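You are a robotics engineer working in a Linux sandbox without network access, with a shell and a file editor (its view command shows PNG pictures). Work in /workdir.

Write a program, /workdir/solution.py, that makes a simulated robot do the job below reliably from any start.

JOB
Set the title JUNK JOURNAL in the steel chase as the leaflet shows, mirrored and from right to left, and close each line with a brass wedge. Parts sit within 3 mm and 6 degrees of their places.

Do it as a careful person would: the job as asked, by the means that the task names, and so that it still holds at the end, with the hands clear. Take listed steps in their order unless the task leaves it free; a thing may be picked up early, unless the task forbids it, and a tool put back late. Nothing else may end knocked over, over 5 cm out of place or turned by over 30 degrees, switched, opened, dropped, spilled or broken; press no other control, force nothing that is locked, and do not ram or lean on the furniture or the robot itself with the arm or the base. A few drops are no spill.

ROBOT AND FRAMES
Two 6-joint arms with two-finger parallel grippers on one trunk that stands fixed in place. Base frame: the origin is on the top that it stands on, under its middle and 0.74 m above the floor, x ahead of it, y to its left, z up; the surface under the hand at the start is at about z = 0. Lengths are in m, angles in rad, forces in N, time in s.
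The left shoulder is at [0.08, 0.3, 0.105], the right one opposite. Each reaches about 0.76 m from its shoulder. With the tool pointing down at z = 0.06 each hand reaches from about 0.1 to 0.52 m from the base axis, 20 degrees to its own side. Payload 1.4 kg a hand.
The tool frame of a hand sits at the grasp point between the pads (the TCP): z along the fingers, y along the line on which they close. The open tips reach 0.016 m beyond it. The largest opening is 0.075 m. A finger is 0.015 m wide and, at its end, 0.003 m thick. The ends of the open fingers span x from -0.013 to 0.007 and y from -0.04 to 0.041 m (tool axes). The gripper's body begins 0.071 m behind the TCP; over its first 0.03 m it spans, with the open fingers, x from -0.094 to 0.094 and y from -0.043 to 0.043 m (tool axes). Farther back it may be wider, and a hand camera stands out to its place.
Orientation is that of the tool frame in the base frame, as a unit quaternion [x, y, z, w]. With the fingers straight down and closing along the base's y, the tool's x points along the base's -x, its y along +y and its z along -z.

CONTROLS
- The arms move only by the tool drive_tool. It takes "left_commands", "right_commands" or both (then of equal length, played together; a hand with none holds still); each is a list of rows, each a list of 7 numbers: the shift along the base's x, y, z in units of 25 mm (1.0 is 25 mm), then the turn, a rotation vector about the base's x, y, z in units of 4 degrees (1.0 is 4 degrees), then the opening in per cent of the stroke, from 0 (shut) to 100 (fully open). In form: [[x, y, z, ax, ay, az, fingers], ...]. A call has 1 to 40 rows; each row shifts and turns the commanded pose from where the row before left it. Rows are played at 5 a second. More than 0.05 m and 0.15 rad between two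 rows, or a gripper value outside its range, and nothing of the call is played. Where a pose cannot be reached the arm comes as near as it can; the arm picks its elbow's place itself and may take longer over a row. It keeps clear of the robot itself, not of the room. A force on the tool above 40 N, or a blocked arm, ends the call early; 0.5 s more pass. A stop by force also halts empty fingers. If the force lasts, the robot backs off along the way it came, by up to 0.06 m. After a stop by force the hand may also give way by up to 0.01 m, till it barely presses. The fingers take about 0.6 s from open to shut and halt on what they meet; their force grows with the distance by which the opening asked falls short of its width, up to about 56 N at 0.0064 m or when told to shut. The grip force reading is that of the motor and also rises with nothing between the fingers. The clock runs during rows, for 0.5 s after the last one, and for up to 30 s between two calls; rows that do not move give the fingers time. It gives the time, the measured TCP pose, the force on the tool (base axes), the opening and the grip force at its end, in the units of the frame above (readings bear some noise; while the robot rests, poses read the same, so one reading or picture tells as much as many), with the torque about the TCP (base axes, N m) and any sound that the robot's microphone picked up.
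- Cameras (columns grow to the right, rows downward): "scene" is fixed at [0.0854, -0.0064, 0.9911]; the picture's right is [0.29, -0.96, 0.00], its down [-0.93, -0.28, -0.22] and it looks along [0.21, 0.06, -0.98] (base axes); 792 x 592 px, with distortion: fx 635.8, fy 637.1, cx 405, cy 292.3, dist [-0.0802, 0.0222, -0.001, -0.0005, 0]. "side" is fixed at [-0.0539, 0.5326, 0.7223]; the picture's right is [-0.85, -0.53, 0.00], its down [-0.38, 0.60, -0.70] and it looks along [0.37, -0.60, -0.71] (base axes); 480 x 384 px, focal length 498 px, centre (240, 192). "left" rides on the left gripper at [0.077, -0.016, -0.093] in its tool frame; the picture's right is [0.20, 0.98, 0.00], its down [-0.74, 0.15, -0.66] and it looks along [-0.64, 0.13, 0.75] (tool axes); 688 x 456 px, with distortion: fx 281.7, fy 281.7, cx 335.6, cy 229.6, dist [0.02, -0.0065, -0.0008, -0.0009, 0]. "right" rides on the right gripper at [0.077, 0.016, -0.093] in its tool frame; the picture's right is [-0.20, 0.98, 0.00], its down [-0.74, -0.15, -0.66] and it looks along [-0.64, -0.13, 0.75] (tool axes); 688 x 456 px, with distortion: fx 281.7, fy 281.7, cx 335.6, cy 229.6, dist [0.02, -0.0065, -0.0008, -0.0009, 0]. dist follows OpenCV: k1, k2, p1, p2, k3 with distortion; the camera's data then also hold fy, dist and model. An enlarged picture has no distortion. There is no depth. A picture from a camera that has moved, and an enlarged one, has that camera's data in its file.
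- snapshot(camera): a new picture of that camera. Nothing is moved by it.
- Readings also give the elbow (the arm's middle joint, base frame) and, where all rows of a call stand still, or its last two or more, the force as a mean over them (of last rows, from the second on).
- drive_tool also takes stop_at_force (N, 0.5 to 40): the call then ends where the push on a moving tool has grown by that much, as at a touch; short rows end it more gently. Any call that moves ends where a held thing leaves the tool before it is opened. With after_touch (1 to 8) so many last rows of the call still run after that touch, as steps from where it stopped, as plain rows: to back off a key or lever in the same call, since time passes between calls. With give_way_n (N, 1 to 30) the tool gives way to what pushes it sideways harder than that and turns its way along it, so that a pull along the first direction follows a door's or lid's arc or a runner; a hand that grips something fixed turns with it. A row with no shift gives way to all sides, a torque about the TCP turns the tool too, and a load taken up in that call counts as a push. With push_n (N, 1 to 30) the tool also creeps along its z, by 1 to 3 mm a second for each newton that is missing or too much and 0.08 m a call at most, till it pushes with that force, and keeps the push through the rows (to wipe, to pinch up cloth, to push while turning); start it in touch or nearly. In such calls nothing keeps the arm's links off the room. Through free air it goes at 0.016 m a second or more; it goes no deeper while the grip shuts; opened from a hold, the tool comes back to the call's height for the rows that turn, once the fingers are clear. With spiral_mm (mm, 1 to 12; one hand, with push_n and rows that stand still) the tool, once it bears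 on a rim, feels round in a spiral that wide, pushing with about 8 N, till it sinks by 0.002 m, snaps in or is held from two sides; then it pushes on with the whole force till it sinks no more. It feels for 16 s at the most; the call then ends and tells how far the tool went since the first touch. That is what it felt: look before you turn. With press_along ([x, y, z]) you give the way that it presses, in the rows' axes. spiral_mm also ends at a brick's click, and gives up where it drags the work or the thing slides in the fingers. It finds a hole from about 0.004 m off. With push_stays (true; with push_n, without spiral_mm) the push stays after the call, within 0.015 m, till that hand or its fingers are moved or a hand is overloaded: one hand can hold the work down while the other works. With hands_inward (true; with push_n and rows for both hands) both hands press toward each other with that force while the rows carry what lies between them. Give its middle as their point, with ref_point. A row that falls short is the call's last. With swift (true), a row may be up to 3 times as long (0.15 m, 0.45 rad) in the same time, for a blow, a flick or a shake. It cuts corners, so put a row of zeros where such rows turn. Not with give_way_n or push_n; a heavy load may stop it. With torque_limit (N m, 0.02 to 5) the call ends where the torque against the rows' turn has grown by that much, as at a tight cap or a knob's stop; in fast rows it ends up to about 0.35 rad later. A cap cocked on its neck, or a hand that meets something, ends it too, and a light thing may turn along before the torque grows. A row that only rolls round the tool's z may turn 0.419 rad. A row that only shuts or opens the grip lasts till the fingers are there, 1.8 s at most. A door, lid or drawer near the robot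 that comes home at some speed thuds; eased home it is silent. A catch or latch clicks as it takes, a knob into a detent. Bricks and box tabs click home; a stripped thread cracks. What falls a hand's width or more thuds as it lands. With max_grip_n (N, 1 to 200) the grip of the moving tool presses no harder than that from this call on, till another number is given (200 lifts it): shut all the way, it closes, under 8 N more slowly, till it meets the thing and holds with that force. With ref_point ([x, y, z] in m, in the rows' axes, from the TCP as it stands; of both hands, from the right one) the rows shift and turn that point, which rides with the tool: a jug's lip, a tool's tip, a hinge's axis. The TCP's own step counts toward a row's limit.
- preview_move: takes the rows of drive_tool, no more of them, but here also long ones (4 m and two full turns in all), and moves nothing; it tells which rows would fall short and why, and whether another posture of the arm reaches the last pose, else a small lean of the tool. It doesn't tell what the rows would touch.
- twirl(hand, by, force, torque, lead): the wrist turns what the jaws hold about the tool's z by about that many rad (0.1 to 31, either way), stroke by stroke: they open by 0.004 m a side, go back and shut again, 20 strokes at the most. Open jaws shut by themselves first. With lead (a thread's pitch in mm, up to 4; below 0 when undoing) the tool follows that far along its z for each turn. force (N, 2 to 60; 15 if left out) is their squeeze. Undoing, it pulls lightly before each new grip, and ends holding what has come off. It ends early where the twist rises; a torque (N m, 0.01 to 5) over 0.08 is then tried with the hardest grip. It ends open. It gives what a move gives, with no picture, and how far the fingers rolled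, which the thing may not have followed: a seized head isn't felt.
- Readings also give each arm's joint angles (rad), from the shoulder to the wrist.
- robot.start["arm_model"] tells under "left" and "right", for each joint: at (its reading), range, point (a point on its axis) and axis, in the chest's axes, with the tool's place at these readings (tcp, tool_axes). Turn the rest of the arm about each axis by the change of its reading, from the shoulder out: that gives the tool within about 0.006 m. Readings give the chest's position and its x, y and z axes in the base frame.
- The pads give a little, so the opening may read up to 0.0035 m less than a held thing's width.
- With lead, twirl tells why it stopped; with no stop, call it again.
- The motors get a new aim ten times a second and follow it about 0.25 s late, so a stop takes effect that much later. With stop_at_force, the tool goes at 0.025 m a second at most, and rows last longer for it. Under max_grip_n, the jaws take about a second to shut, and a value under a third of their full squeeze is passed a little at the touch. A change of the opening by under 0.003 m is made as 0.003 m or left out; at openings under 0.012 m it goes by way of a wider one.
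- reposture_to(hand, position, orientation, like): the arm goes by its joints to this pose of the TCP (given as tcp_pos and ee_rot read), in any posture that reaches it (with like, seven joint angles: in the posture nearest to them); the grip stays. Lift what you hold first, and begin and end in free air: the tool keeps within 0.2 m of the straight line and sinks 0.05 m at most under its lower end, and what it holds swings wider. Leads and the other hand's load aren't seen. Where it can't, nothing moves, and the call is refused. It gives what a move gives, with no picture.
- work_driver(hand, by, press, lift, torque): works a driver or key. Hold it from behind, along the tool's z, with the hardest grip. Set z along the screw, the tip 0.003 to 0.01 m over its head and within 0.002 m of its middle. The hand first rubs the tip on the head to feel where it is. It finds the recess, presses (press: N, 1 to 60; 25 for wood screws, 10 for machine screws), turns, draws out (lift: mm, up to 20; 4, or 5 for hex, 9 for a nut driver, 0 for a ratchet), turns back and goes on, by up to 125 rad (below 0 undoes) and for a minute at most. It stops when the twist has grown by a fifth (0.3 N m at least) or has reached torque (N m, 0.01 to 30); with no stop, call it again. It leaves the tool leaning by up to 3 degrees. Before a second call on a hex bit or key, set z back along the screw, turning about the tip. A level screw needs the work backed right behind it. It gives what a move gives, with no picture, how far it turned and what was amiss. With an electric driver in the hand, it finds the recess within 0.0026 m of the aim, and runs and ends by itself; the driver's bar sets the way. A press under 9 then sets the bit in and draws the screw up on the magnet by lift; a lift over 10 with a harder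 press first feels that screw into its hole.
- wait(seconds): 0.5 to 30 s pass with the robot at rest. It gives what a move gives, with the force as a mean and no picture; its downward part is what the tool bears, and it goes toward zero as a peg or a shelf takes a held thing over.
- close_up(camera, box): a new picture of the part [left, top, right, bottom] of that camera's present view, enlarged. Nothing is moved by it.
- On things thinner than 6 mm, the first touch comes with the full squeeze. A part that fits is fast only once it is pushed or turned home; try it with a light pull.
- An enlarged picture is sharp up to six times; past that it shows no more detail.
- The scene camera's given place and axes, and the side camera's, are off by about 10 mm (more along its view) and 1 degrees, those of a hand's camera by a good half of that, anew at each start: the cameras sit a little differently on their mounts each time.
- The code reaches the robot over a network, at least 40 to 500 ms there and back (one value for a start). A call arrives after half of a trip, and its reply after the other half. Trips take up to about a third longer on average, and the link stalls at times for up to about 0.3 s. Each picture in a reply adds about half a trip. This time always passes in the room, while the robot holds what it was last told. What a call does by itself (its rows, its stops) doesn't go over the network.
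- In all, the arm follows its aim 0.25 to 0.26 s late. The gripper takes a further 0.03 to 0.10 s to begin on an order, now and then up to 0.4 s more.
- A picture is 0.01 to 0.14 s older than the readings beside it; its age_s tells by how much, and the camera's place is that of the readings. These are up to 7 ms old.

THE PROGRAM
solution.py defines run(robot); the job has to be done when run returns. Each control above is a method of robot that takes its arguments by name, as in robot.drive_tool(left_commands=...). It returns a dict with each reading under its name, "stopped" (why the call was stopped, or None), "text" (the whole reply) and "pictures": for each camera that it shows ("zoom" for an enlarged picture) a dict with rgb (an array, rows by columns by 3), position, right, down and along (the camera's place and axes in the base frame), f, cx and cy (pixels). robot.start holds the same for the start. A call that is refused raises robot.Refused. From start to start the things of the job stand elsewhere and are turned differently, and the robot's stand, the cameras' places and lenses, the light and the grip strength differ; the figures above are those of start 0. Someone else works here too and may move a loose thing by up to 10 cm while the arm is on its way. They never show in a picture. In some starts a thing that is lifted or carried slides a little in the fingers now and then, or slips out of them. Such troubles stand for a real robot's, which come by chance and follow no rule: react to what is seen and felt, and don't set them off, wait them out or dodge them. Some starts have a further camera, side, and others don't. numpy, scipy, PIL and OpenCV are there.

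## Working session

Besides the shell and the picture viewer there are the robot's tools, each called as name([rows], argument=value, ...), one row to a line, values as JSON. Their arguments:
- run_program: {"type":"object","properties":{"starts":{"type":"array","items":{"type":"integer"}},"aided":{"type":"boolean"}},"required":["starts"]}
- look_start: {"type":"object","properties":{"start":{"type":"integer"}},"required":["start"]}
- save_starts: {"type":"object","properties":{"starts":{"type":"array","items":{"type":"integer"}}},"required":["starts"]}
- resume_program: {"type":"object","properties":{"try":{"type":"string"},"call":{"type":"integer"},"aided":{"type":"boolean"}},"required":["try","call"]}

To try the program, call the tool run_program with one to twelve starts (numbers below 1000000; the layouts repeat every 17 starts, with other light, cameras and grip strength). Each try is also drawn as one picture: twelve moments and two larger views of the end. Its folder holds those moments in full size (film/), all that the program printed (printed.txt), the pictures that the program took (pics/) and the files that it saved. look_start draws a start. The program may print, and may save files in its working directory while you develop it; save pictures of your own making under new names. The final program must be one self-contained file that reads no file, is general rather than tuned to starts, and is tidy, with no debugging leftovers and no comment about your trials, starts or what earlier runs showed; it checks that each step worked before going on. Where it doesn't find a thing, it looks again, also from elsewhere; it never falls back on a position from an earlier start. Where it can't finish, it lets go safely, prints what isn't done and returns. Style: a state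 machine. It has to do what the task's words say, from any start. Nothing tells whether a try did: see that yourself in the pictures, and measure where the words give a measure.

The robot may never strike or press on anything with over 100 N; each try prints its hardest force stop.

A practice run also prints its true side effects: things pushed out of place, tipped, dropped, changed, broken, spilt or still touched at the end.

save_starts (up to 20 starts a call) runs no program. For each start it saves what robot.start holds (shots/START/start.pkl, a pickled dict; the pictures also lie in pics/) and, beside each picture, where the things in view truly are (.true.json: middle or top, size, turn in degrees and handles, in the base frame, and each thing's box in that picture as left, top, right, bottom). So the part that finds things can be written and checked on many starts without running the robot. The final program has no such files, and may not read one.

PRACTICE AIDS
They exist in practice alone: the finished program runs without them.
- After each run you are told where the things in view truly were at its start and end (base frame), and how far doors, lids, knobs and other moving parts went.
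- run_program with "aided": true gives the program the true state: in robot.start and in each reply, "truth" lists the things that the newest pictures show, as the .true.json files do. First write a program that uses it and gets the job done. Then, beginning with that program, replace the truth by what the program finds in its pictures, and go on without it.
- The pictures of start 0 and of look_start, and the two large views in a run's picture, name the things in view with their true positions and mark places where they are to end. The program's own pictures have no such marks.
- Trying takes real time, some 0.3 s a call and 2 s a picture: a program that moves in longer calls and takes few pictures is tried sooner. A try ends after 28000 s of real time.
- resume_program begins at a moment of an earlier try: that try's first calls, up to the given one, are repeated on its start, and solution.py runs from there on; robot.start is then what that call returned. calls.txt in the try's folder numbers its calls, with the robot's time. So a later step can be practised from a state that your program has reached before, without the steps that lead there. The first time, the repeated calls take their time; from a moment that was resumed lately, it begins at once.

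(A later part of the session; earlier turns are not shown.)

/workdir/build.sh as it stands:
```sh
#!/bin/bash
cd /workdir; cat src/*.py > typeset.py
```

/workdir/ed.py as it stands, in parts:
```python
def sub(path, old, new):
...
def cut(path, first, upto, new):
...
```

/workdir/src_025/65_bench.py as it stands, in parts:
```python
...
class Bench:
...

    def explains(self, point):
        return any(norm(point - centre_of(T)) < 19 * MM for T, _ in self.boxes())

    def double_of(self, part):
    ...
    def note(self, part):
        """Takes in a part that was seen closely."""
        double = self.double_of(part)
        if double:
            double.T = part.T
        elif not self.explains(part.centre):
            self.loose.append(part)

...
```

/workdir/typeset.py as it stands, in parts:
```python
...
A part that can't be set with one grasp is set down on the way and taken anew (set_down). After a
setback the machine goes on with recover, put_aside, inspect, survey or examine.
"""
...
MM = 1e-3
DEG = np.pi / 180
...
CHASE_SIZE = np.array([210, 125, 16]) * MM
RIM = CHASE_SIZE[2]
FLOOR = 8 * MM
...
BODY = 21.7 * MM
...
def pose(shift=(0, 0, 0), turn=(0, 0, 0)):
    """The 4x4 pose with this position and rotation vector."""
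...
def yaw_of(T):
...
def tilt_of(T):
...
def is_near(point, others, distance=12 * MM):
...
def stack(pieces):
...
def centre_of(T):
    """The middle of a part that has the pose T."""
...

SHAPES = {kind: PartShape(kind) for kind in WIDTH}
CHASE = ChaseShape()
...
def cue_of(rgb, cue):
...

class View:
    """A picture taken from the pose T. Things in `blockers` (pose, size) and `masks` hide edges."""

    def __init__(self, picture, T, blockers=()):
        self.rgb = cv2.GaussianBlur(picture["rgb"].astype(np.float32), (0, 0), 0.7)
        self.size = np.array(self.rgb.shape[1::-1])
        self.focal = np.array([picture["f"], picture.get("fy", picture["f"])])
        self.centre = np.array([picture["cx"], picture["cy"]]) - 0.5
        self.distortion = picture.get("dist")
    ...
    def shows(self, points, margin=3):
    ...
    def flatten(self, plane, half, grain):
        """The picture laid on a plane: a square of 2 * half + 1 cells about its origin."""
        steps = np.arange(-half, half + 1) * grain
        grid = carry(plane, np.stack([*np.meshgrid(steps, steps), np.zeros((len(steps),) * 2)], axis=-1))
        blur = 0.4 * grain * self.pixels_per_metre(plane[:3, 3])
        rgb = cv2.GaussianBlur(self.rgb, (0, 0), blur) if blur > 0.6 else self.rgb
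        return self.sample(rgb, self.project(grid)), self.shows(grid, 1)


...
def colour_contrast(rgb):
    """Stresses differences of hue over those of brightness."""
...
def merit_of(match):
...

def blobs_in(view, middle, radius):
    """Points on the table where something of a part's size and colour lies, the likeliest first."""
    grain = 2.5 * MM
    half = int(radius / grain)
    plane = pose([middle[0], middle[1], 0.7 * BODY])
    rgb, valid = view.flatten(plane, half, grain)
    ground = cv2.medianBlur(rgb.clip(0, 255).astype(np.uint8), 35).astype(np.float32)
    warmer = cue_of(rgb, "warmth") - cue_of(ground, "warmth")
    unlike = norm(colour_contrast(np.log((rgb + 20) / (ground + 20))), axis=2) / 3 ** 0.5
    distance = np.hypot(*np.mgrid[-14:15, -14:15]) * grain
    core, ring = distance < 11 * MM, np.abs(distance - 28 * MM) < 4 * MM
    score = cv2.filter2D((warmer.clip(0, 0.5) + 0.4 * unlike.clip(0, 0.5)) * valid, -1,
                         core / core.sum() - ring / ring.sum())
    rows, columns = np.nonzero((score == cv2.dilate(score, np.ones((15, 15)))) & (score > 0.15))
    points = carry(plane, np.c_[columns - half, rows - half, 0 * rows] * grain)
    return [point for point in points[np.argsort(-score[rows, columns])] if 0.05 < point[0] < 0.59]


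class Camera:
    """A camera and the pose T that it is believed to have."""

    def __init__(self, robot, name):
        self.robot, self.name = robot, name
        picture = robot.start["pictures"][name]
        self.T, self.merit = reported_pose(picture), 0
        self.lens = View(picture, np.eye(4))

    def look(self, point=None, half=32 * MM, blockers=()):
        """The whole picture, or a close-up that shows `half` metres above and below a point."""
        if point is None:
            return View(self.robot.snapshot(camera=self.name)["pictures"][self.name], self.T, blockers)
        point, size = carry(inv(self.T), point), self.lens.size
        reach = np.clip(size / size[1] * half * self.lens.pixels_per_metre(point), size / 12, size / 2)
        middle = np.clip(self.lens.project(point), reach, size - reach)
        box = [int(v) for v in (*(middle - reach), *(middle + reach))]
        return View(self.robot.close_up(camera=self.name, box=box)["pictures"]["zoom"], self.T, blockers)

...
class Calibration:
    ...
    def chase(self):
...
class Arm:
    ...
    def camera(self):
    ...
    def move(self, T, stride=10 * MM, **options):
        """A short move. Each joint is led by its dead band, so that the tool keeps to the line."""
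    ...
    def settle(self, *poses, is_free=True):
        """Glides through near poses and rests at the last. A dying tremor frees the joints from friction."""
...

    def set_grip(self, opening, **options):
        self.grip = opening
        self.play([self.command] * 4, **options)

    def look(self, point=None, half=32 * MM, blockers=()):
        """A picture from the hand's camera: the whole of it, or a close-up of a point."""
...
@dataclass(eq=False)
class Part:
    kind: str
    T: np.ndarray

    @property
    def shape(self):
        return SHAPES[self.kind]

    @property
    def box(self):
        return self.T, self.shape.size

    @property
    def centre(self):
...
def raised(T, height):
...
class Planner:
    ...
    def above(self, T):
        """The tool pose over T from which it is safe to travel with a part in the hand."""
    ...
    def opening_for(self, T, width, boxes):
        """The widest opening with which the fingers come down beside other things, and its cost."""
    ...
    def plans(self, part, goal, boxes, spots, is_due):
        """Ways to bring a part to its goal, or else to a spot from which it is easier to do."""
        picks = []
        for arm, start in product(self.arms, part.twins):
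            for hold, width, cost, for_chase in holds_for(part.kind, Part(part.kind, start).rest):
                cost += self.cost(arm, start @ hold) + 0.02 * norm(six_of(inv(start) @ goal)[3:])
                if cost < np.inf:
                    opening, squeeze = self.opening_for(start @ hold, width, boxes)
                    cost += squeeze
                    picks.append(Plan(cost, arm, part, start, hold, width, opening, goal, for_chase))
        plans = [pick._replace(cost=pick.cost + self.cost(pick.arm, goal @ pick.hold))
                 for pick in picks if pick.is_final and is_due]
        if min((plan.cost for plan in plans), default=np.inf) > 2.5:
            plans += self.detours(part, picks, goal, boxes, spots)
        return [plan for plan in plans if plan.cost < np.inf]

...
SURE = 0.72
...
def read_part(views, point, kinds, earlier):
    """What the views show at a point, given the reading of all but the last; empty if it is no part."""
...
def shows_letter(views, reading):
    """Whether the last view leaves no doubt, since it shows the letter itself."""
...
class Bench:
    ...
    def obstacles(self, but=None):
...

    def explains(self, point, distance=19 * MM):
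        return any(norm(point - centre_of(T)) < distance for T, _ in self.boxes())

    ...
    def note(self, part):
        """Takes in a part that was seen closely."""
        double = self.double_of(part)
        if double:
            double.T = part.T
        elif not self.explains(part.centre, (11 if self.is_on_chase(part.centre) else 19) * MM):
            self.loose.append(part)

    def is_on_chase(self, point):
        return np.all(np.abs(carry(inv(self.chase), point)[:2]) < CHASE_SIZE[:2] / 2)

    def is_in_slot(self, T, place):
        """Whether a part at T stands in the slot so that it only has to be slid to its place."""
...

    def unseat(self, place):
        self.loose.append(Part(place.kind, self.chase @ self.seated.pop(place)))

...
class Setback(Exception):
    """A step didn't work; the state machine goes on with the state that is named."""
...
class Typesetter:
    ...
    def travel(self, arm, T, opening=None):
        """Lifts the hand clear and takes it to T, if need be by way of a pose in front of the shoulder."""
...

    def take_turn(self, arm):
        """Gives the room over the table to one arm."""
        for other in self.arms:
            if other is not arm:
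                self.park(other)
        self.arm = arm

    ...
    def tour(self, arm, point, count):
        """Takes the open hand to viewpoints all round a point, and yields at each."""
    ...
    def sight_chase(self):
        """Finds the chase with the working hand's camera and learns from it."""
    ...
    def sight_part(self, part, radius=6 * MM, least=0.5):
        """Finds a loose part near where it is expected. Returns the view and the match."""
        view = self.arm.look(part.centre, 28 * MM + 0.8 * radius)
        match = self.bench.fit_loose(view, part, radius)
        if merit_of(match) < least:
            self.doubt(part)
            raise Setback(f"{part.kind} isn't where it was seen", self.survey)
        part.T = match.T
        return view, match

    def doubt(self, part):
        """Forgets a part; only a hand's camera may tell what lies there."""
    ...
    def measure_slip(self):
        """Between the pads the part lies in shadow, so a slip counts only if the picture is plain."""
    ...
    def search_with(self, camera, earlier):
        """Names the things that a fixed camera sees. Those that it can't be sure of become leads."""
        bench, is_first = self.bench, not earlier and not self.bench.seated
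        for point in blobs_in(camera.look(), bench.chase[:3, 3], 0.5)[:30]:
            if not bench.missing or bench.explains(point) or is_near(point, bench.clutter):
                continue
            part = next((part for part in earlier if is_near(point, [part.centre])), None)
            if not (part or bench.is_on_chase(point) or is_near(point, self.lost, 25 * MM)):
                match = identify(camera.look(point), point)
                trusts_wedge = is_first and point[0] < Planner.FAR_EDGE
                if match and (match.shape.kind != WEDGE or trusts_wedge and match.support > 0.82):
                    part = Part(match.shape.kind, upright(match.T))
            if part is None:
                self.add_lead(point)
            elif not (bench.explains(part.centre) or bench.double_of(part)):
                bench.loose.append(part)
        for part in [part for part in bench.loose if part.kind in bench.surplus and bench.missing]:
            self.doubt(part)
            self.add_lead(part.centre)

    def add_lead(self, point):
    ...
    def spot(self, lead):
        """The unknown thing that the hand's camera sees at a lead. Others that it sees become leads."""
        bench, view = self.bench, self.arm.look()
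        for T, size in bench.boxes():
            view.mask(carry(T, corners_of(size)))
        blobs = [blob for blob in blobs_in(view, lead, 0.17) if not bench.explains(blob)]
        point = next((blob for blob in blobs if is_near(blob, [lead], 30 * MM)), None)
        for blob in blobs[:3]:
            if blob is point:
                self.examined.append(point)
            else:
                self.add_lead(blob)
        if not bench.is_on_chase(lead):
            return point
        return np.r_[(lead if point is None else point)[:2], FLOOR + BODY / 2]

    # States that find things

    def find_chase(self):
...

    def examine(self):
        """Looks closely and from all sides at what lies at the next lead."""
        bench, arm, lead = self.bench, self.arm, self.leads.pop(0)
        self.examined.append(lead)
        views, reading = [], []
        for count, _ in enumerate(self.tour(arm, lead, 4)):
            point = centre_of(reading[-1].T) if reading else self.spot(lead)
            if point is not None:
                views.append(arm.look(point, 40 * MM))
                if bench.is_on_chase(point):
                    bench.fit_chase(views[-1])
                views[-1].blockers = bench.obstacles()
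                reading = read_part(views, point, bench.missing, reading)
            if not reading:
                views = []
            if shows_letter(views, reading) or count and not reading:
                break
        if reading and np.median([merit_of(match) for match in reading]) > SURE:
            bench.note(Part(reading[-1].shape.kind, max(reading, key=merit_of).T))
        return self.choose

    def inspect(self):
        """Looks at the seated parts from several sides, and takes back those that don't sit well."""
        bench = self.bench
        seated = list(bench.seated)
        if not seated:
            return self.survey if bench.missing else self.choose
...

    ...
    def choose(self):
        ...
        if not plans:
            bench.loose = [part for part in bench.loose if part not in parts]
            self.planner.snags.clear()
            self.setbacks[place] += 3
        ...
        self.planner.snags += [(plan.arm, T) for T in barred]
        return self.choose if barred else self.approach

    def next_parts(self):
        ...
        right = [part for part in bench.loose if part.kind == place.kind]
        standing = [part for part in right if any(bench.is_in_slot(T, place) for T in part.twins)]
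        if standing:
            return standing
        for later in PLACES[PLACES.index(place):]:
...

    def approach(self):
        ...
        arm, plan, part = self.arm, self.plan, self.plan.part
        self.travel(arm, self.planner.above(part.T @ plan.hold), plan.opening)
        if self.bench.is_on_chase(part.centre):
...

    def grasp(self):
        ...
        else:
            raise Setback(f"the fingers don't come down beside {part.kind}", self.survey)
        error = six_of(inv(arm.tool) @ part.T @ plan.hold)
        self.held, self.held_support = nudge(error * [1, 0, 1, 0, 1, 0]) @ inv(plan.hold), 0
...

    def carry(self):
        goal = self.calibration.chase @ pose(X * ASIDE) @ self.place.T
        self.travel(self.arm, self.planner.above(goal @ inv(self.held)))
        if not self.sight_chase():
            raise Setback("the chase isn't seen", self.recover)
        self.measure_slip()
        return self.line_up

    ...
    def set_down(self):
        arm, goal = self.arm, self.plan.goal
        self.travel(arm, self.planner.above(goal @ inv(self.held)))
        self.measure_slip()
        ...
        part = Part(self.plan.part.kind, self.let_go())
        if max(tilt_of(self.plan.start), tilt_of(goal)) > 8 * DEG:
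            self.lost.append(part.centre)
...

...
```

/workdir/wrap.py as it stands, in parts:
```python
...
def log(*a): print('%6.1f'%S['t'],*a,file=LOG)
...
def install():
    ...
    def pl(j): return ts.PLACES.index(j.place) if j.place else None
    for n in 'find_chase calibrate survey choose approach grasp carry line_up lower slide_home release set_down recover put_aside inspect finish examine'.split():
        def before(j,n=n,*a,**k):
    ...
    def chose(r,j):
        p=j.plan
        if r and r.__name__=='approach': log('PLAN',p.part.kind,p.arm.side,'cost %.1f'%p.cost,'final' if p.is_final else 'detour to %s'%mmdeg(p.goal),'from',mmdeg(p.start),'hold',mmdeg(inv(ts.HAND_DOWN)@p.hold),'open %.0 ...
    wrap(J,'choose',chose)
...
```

View /workdir/pics/ov.png

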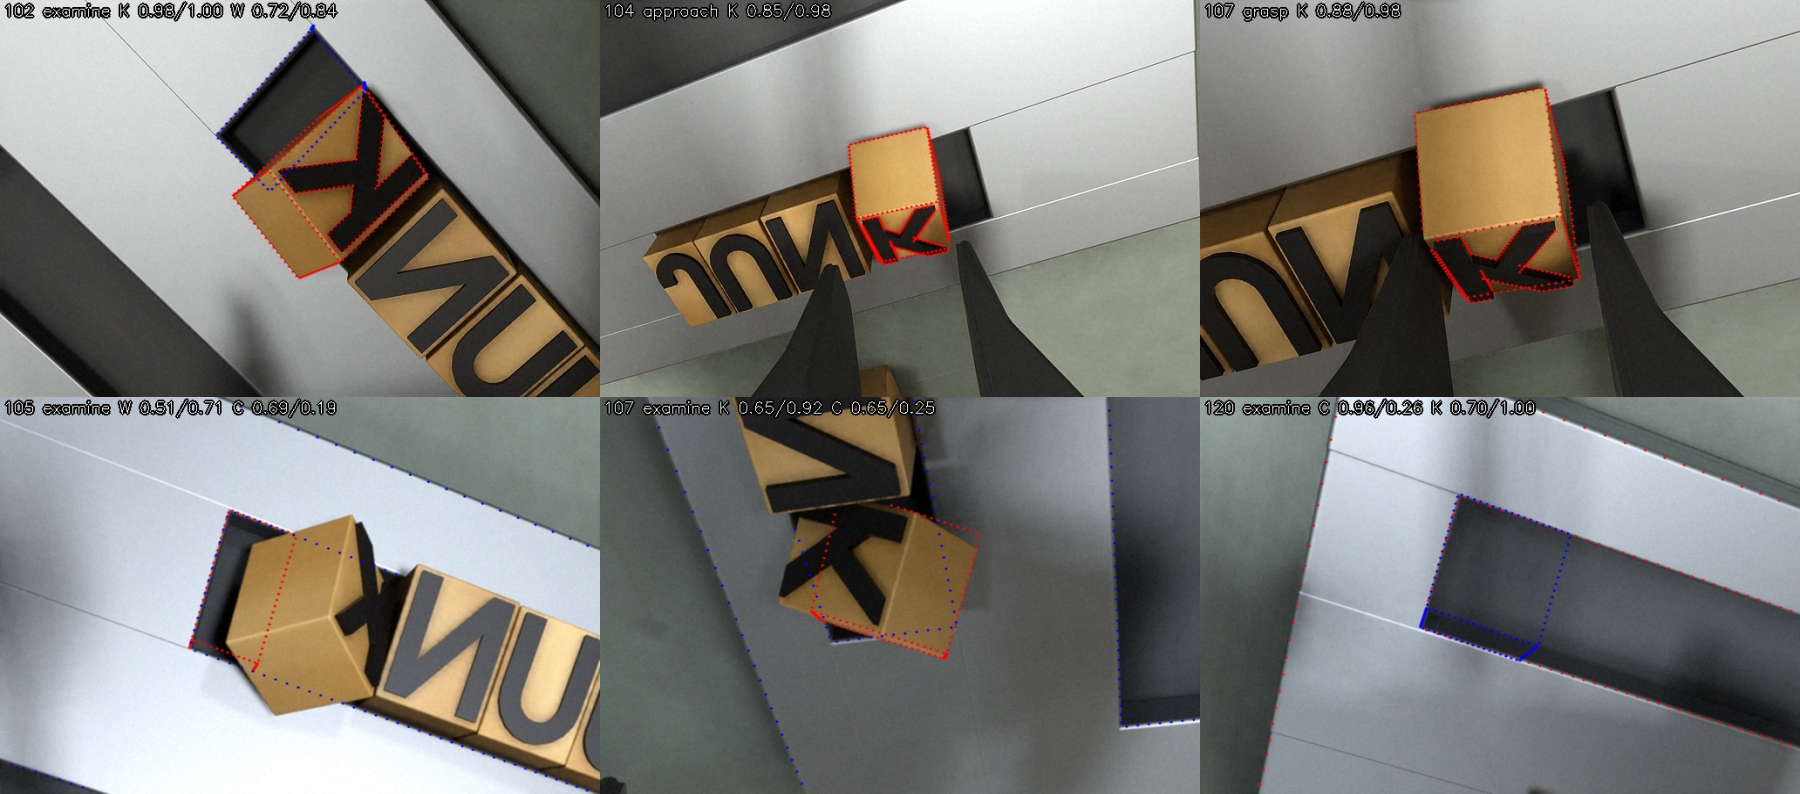

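```bash
cd /workdir && cp -r src src_031 && cat > e1.py <<'E'
from ed import *
sub('s','''SHAPES = {kind''','''def is_over(chase, points):
    return np.all(np.abs(carry(inv(chase), points)[..., :2]) < CHASE_SIZE[:2] / 2, axis=-1)


SHAPES = {kind''')
sub('v','''        steps = np.arange(-half, half + 1) * grain
        grid = carry(plane, np.stack([*np.meshgrid(steps, steps), np.zeros((len(steps),) * 2)], axis=-1))
''','''        grid = grid_on(plane, half, grain)
''')
sub('v','''class View:''','''def grid_on(plane, half, grain):
    """A square of 2 * half + 1 by 2 * half + 1 points about a plane's origin."""
    steps = np.arange(-half, half + 1) * grain
    return carry(plane, np.stack([*np.meshgrid(steps, steps), np.zeros((len(steps),) * 2)], axis=-1))


class View:''')
sub('v','''"""The picture laid on a plane: a square of 2 * half + 1 cells about its origin."""''','''"""The picture laid on a grid, and which of its cells it shows."""''')
cut('v','def blobs_in','class Camera','''def blobs_in(view, middle, radius, chase):
    """Points where something of a part's size lies, the likeliest first. On steel only warm colours count."""
    grain = 2.5 * MM
    area = pose([middle[0], middle[1], 0.7 * BODY]), int(radius / grain), grain
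    grid, (rgb, valid) = grid_on(*area), view.flatten(*area)
    ground = cv2.medianBlur(rgb.clip(0, 255).astype(np.uint8), 35).astype(np.float32)
    warmer = cue_of(rgb, "warmth") - cue_of(ground, "warmth")
    unlike = norm(colour_contrast(np.log((rgb + 20) / (ground + 20))), axis=2) / 3 ** 0.5
    unlike[is_over(chase, grid)] = 0
    distance = np.hypot(*np.mgrid[-14:15, -14:15]) * grain
    core, ring = distance < 11 * MM, np.abs(distance - 28 * MM) < 4 * MM
    score = cv2.filter2D((warmer.clip(0, 0.5) + 0.4 * unlike.clip(0, 0.5)) * valid, -1,
                         core / core.sum() - ring / ring.sum())
    is_peak = (score == cv2.dilate(score, np.ones((15, 15)))) & (score > 0.15)
    return [point for point in grid[is_peak][np.argsort(-score[is_peak])] if 0.05 < point[0] < 0.6]


''')
sub('a','''    def set_grip(''','''    def trim(self):
        """Comes to rest in free air, and so learns where the arm is in fact being sent."""
        self.settle(self.tool, is_free=False)
        self.command = self.joints

    def set_grip(''')
sub('p','''class Part:
    kind: str
    T: np.ndarray
''','''class Part:
    """A letter or a wedge. If it is vague, T is an upright stand-in for a pose that is of no use."""
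    kind: str
    T: np.ndarray
    is_vague: bool = False
''')
sub('p','''                    opening, squeeze = self.opening_for(start @ hold, width, boxes)
''','''                    opening, squeeze = self.opening_for(start @ hold, 42 * MM if part.is_vague else width, boxes)
'''.replace('opening, squeeze = self.opening_for(start @ hold, 42 * MM if part.is_vague else width, boxes)','span = 42 * MM if part.is_vague else width\n                    opening, squeeze = self.opening_for(start @ hold, span, boxes)'))
sub('p','''if pick.is_final and is_due]''','''if pick.is_final and is_due and not part.is_vague]''')
sub('b','''        return np.all(np.abs(carry(inv(self.chase), point)[:2]) < CHASE_SIZE[:2] / 2)
''','''        return is_over(self.chase, point)
''')
sub('b','''    def explains(self, point, distance=19 * MM):
        return any(''','''    def explains(self, point):
        distance = (12 if self.is_on_chase(point) and point[2] > RIM else 19) * MM
        return any(''')
sub('b','''        elif not self.explains(part.centre, (11 if self.is_on_chase(part.centre) else 19) * MM):''','''        elif not self.explains(part.centre):''')
sub('j','blobs_in(camera.look(), bench.chase[:3, 3], 0.5)[:30]','blobs_in(camera.look(), bench.chase[:3, 3], 0.5, bench.chase)[:30]')
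cut('j','        blobs = [blob for blob in blobs_in(view, lead','    # States that find things','''        blobs = [blob + bench.is_on_chase(blob) * (view.eye - blob) * FLOOR / (view.eye - blob)[2]
                 for blob in blobs_in(view, lead, 0.17, bench.chase)]
        blobs = [blob for blob in blobs if not bench.explains(blob)]
        point = next((blob for blob in blobs if is_near(blob, [lead], 30 * MM)), None)
        for blob in blobs[:3]:
            if blob is point:
                self.examined.append(point)
            else:
                self.add_lead(blob)
        return point

''')
cut('j','    def examine(self):','    def inspect(self):','''    def examine(self):
        """Looks closely and from all sides at what lies at the next lead."""
        bench, arm, lead = self.bench, self.arm, self.leads.pop(0)
        self.examined.append(lead)
        views, reading, sightings = [], [], []
        for count, _ in enumerate(self.tour(arm, lead, 4)):
            if bench.is_on_chase(lead):
                self.sight_chase()
            point = centre_of(reading[-1].T) if reading else self.spot(lead)
            if point is not None:
                sightings += [] if reading else [point]
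                views.append(arm.look(point, 40 * MM, bench.obstacles()))
                reading = read_part(views, point, bench.missing, reading)
            if not reading:
                views = []
            if shows_letter(views, reading) or count and not reading:
                break
        if reading and np.median([merit_of(match) for match in reading]) > SURE:
            part = Part(reading[-1].shape.kind, max(reading, key=merit_of).T)
            is_stuck = bench.is_on_chase(part.centre) and self.setbacks[self.place] > 1
            bench.note(bench.stand_in(part.centre) if is_stuck and tilt_of(part.T) > 8 * DEG else part)
        elif sightings and bench.is_on_chase(sightings[0]):
            bench.note(bench.stand_in(np.mean(sightings, axis=0)))
        return self.choose

''')
sub('b','''    def unseat(self''','''    def stand_in(self, point):
        """A vague part for what lies askew at a point of the chase."""
        return Part(next(iter(self.missing)), pose([*point[:2], FLOOR], Z * yaw_of(self.chase)), True)

    def unseat(self''')
sub('j','''            bench.loose = [part for part in bench.loose if part not in parts]
''','''            for part in parts:
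                self.doubt(part)
''')
sub('j','''        return self.choose if barred else self.approach
''','''        return self.choose if barred else self.fish if plan.part.is_vague else self.approach
''')
sub('j','''        standing = [part for part in right if any(bench.is_in_slot(T, place) for T in part.twins)]
''','''        standing = [part for part in right
                    if not part.is_vague and any(bench.is_in_slot(T, place) for T in part.twins)]
''')
sub('j','''    def take_turn(''','''    def hover(self, T, opening=None):
        """Takes the working hand over T. After a setback it makes sure that the arm rests where it is sent."""
        self.travel(self.arm, self.planner.above(T), opening)
        if self.setbacks[self.place]:
            self.arm.trim()

    def take_turn(''')
sub('j','self.travel(arm, self.planner.above(part.T @ plan.hold), plan.opening)','self.hover(part.T @ plan.hold, plan.opening)')
sub('j','self.travel(self.arm, self.planner.above(goal @ inv(self.held)))','self.hover(goal @ inv(self.held))')
sub('j','self.travel(arm, self.planner.above(goal @ inv(self.held)))','self.hover(goal @ inv(self.held))')
sub('j','''        else:
            raise Setback(f"the fingers don't come down''','''        else:
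            self.doubt(part)
            raise Setback(f"the fingers don't come down''')
sub('j','''    def carry(self):''','''    def fish(self):
        """Closes the fingers on whatever lies askew in the chase, so that it can be put on the table."""
        arm, plan, part = self.arm, self.plan, self.plan.part
        self.hover(part.T @ plan.hold, plan.opening)
        self.sight_chase()
        self.doubt(part)
        arm.move(raised(part.T @ plan.hold, 25 * MM))
        arm.settle(part.T @ plan.hold, is_free=False)
        arm.set_grip(0)
        if arm.opening < 8 * MM:
            raise Setback("the fingers didn't close on what lies in the chase", self.inspect)
        self.held, self.misfits = inv(plan.hold), 1
        return self.set_down

    def carry(self):''')
sub('j','''        self.measure_slip()
        arm.move(raised(goal''','''        if not self.plan.part.is_vague:
            self.measure_slip()
        arm.move(raised(goal''')
sub('j','''        if max(tilt_of(self.plan.start), tilt_of(goal)) > 8 * DEG:''','''        if self.plan.part.is_vague or max(tilt_of(self.plan.start), tilt_of(goal)) > 8 * DEG:''')
sub('h','recover, put_aside, inspect, survey or examine.','recover, put_aside, inspect, survey, examine or fish.')
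E
python e1.py && ./build.sh && python lint.py; awk 'length>110{print FILENAME":"FNR": "length}' src/*.py
sed -i "s/put_aside inspect finish examine'/put_aside inspect finish examine fish'/; s/if r and r.__name__=='approach'/if r and r.__name__ in ('approach','fish')/" wrap.py; grep -n "fish" wrap.py | cut -c1-80
```

```text
unused arg outline eye
undefined set()
src/70_job.py:88: 111
64:    for n in 'find_chase calibrate survey choose approach grasp carry line_up
70:        if r and r.__name__ in ('approach','fish'): log('PLAN',p.part.kind,p.
```

```bash
cd /workdir && ls && wc -l src/* typeset.py && sed -n 80,100p src/70_job.py
```

```text
__pycache__
b1.py
bev.py
build.sh
cal.pkl
dbg.py
dev.py
e1.py
e2.py
ed.py
f1.py
f2.py
f3.py
glyph_imgs.pkl
glyphs.pkl
hook.py
k1.py
kin.py
l1.py
layout.py
lint.py
meas.py
meas2.py
ov.py
ovm.py
p1.py
p2.py
pics
probe_d.pkl
q1.py
q2.py
r1.py
r2.py
rechase.py
runs
s1.py
shots
solution.py
solution_026.py
solution_dev.py
solution_hook.py
src
src_018
src_020
src_023
src_025
src_031
start0
survey.py
survey2.py
t1.py
t2.py
t3.py
t4.py
t5.py
t6.py
t7.py
typeset.py
v1.py
v2.py
v3.py
v4.py
vis0.py
why.py
wrap.py
xerr.py
zooms.pkl
    94 src/10_head.py
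   156 src/20_shapes.py
   255 src/30_view.py
   103 src/40_chain.py
   204 src/50_arm.py
   317 src/60_plan.py
   201 src/65_bench.py
   575 src/70_job.py
  1905 typeset.py
  3810 total
        arm.play(planner.route(arm, T))

    def park(self, arm, angle=PARKS[0]):
        T = self.planner.stance(arm, angle)
        if norm(arm.tool[:3, 3] - T[:3, 3]) > 0.04:
            self.travel(arm, T)

    def hover(self, T, opening=None):
        """Takes the working hand over T. After a setback it makes sure that the arm rests where it is sent."""
        self.travel(self.arm, self.planner.above(T), opening)
        if self.setbacks[self.place]:
            self.arm.trim()

    def take_turn(self, arm):
        """Gives the room over the table to one arm."""
        for other in self.arms:
            if other is not arm:
                self.park(other)
        self.arm = arm

    def overviews(self):
```

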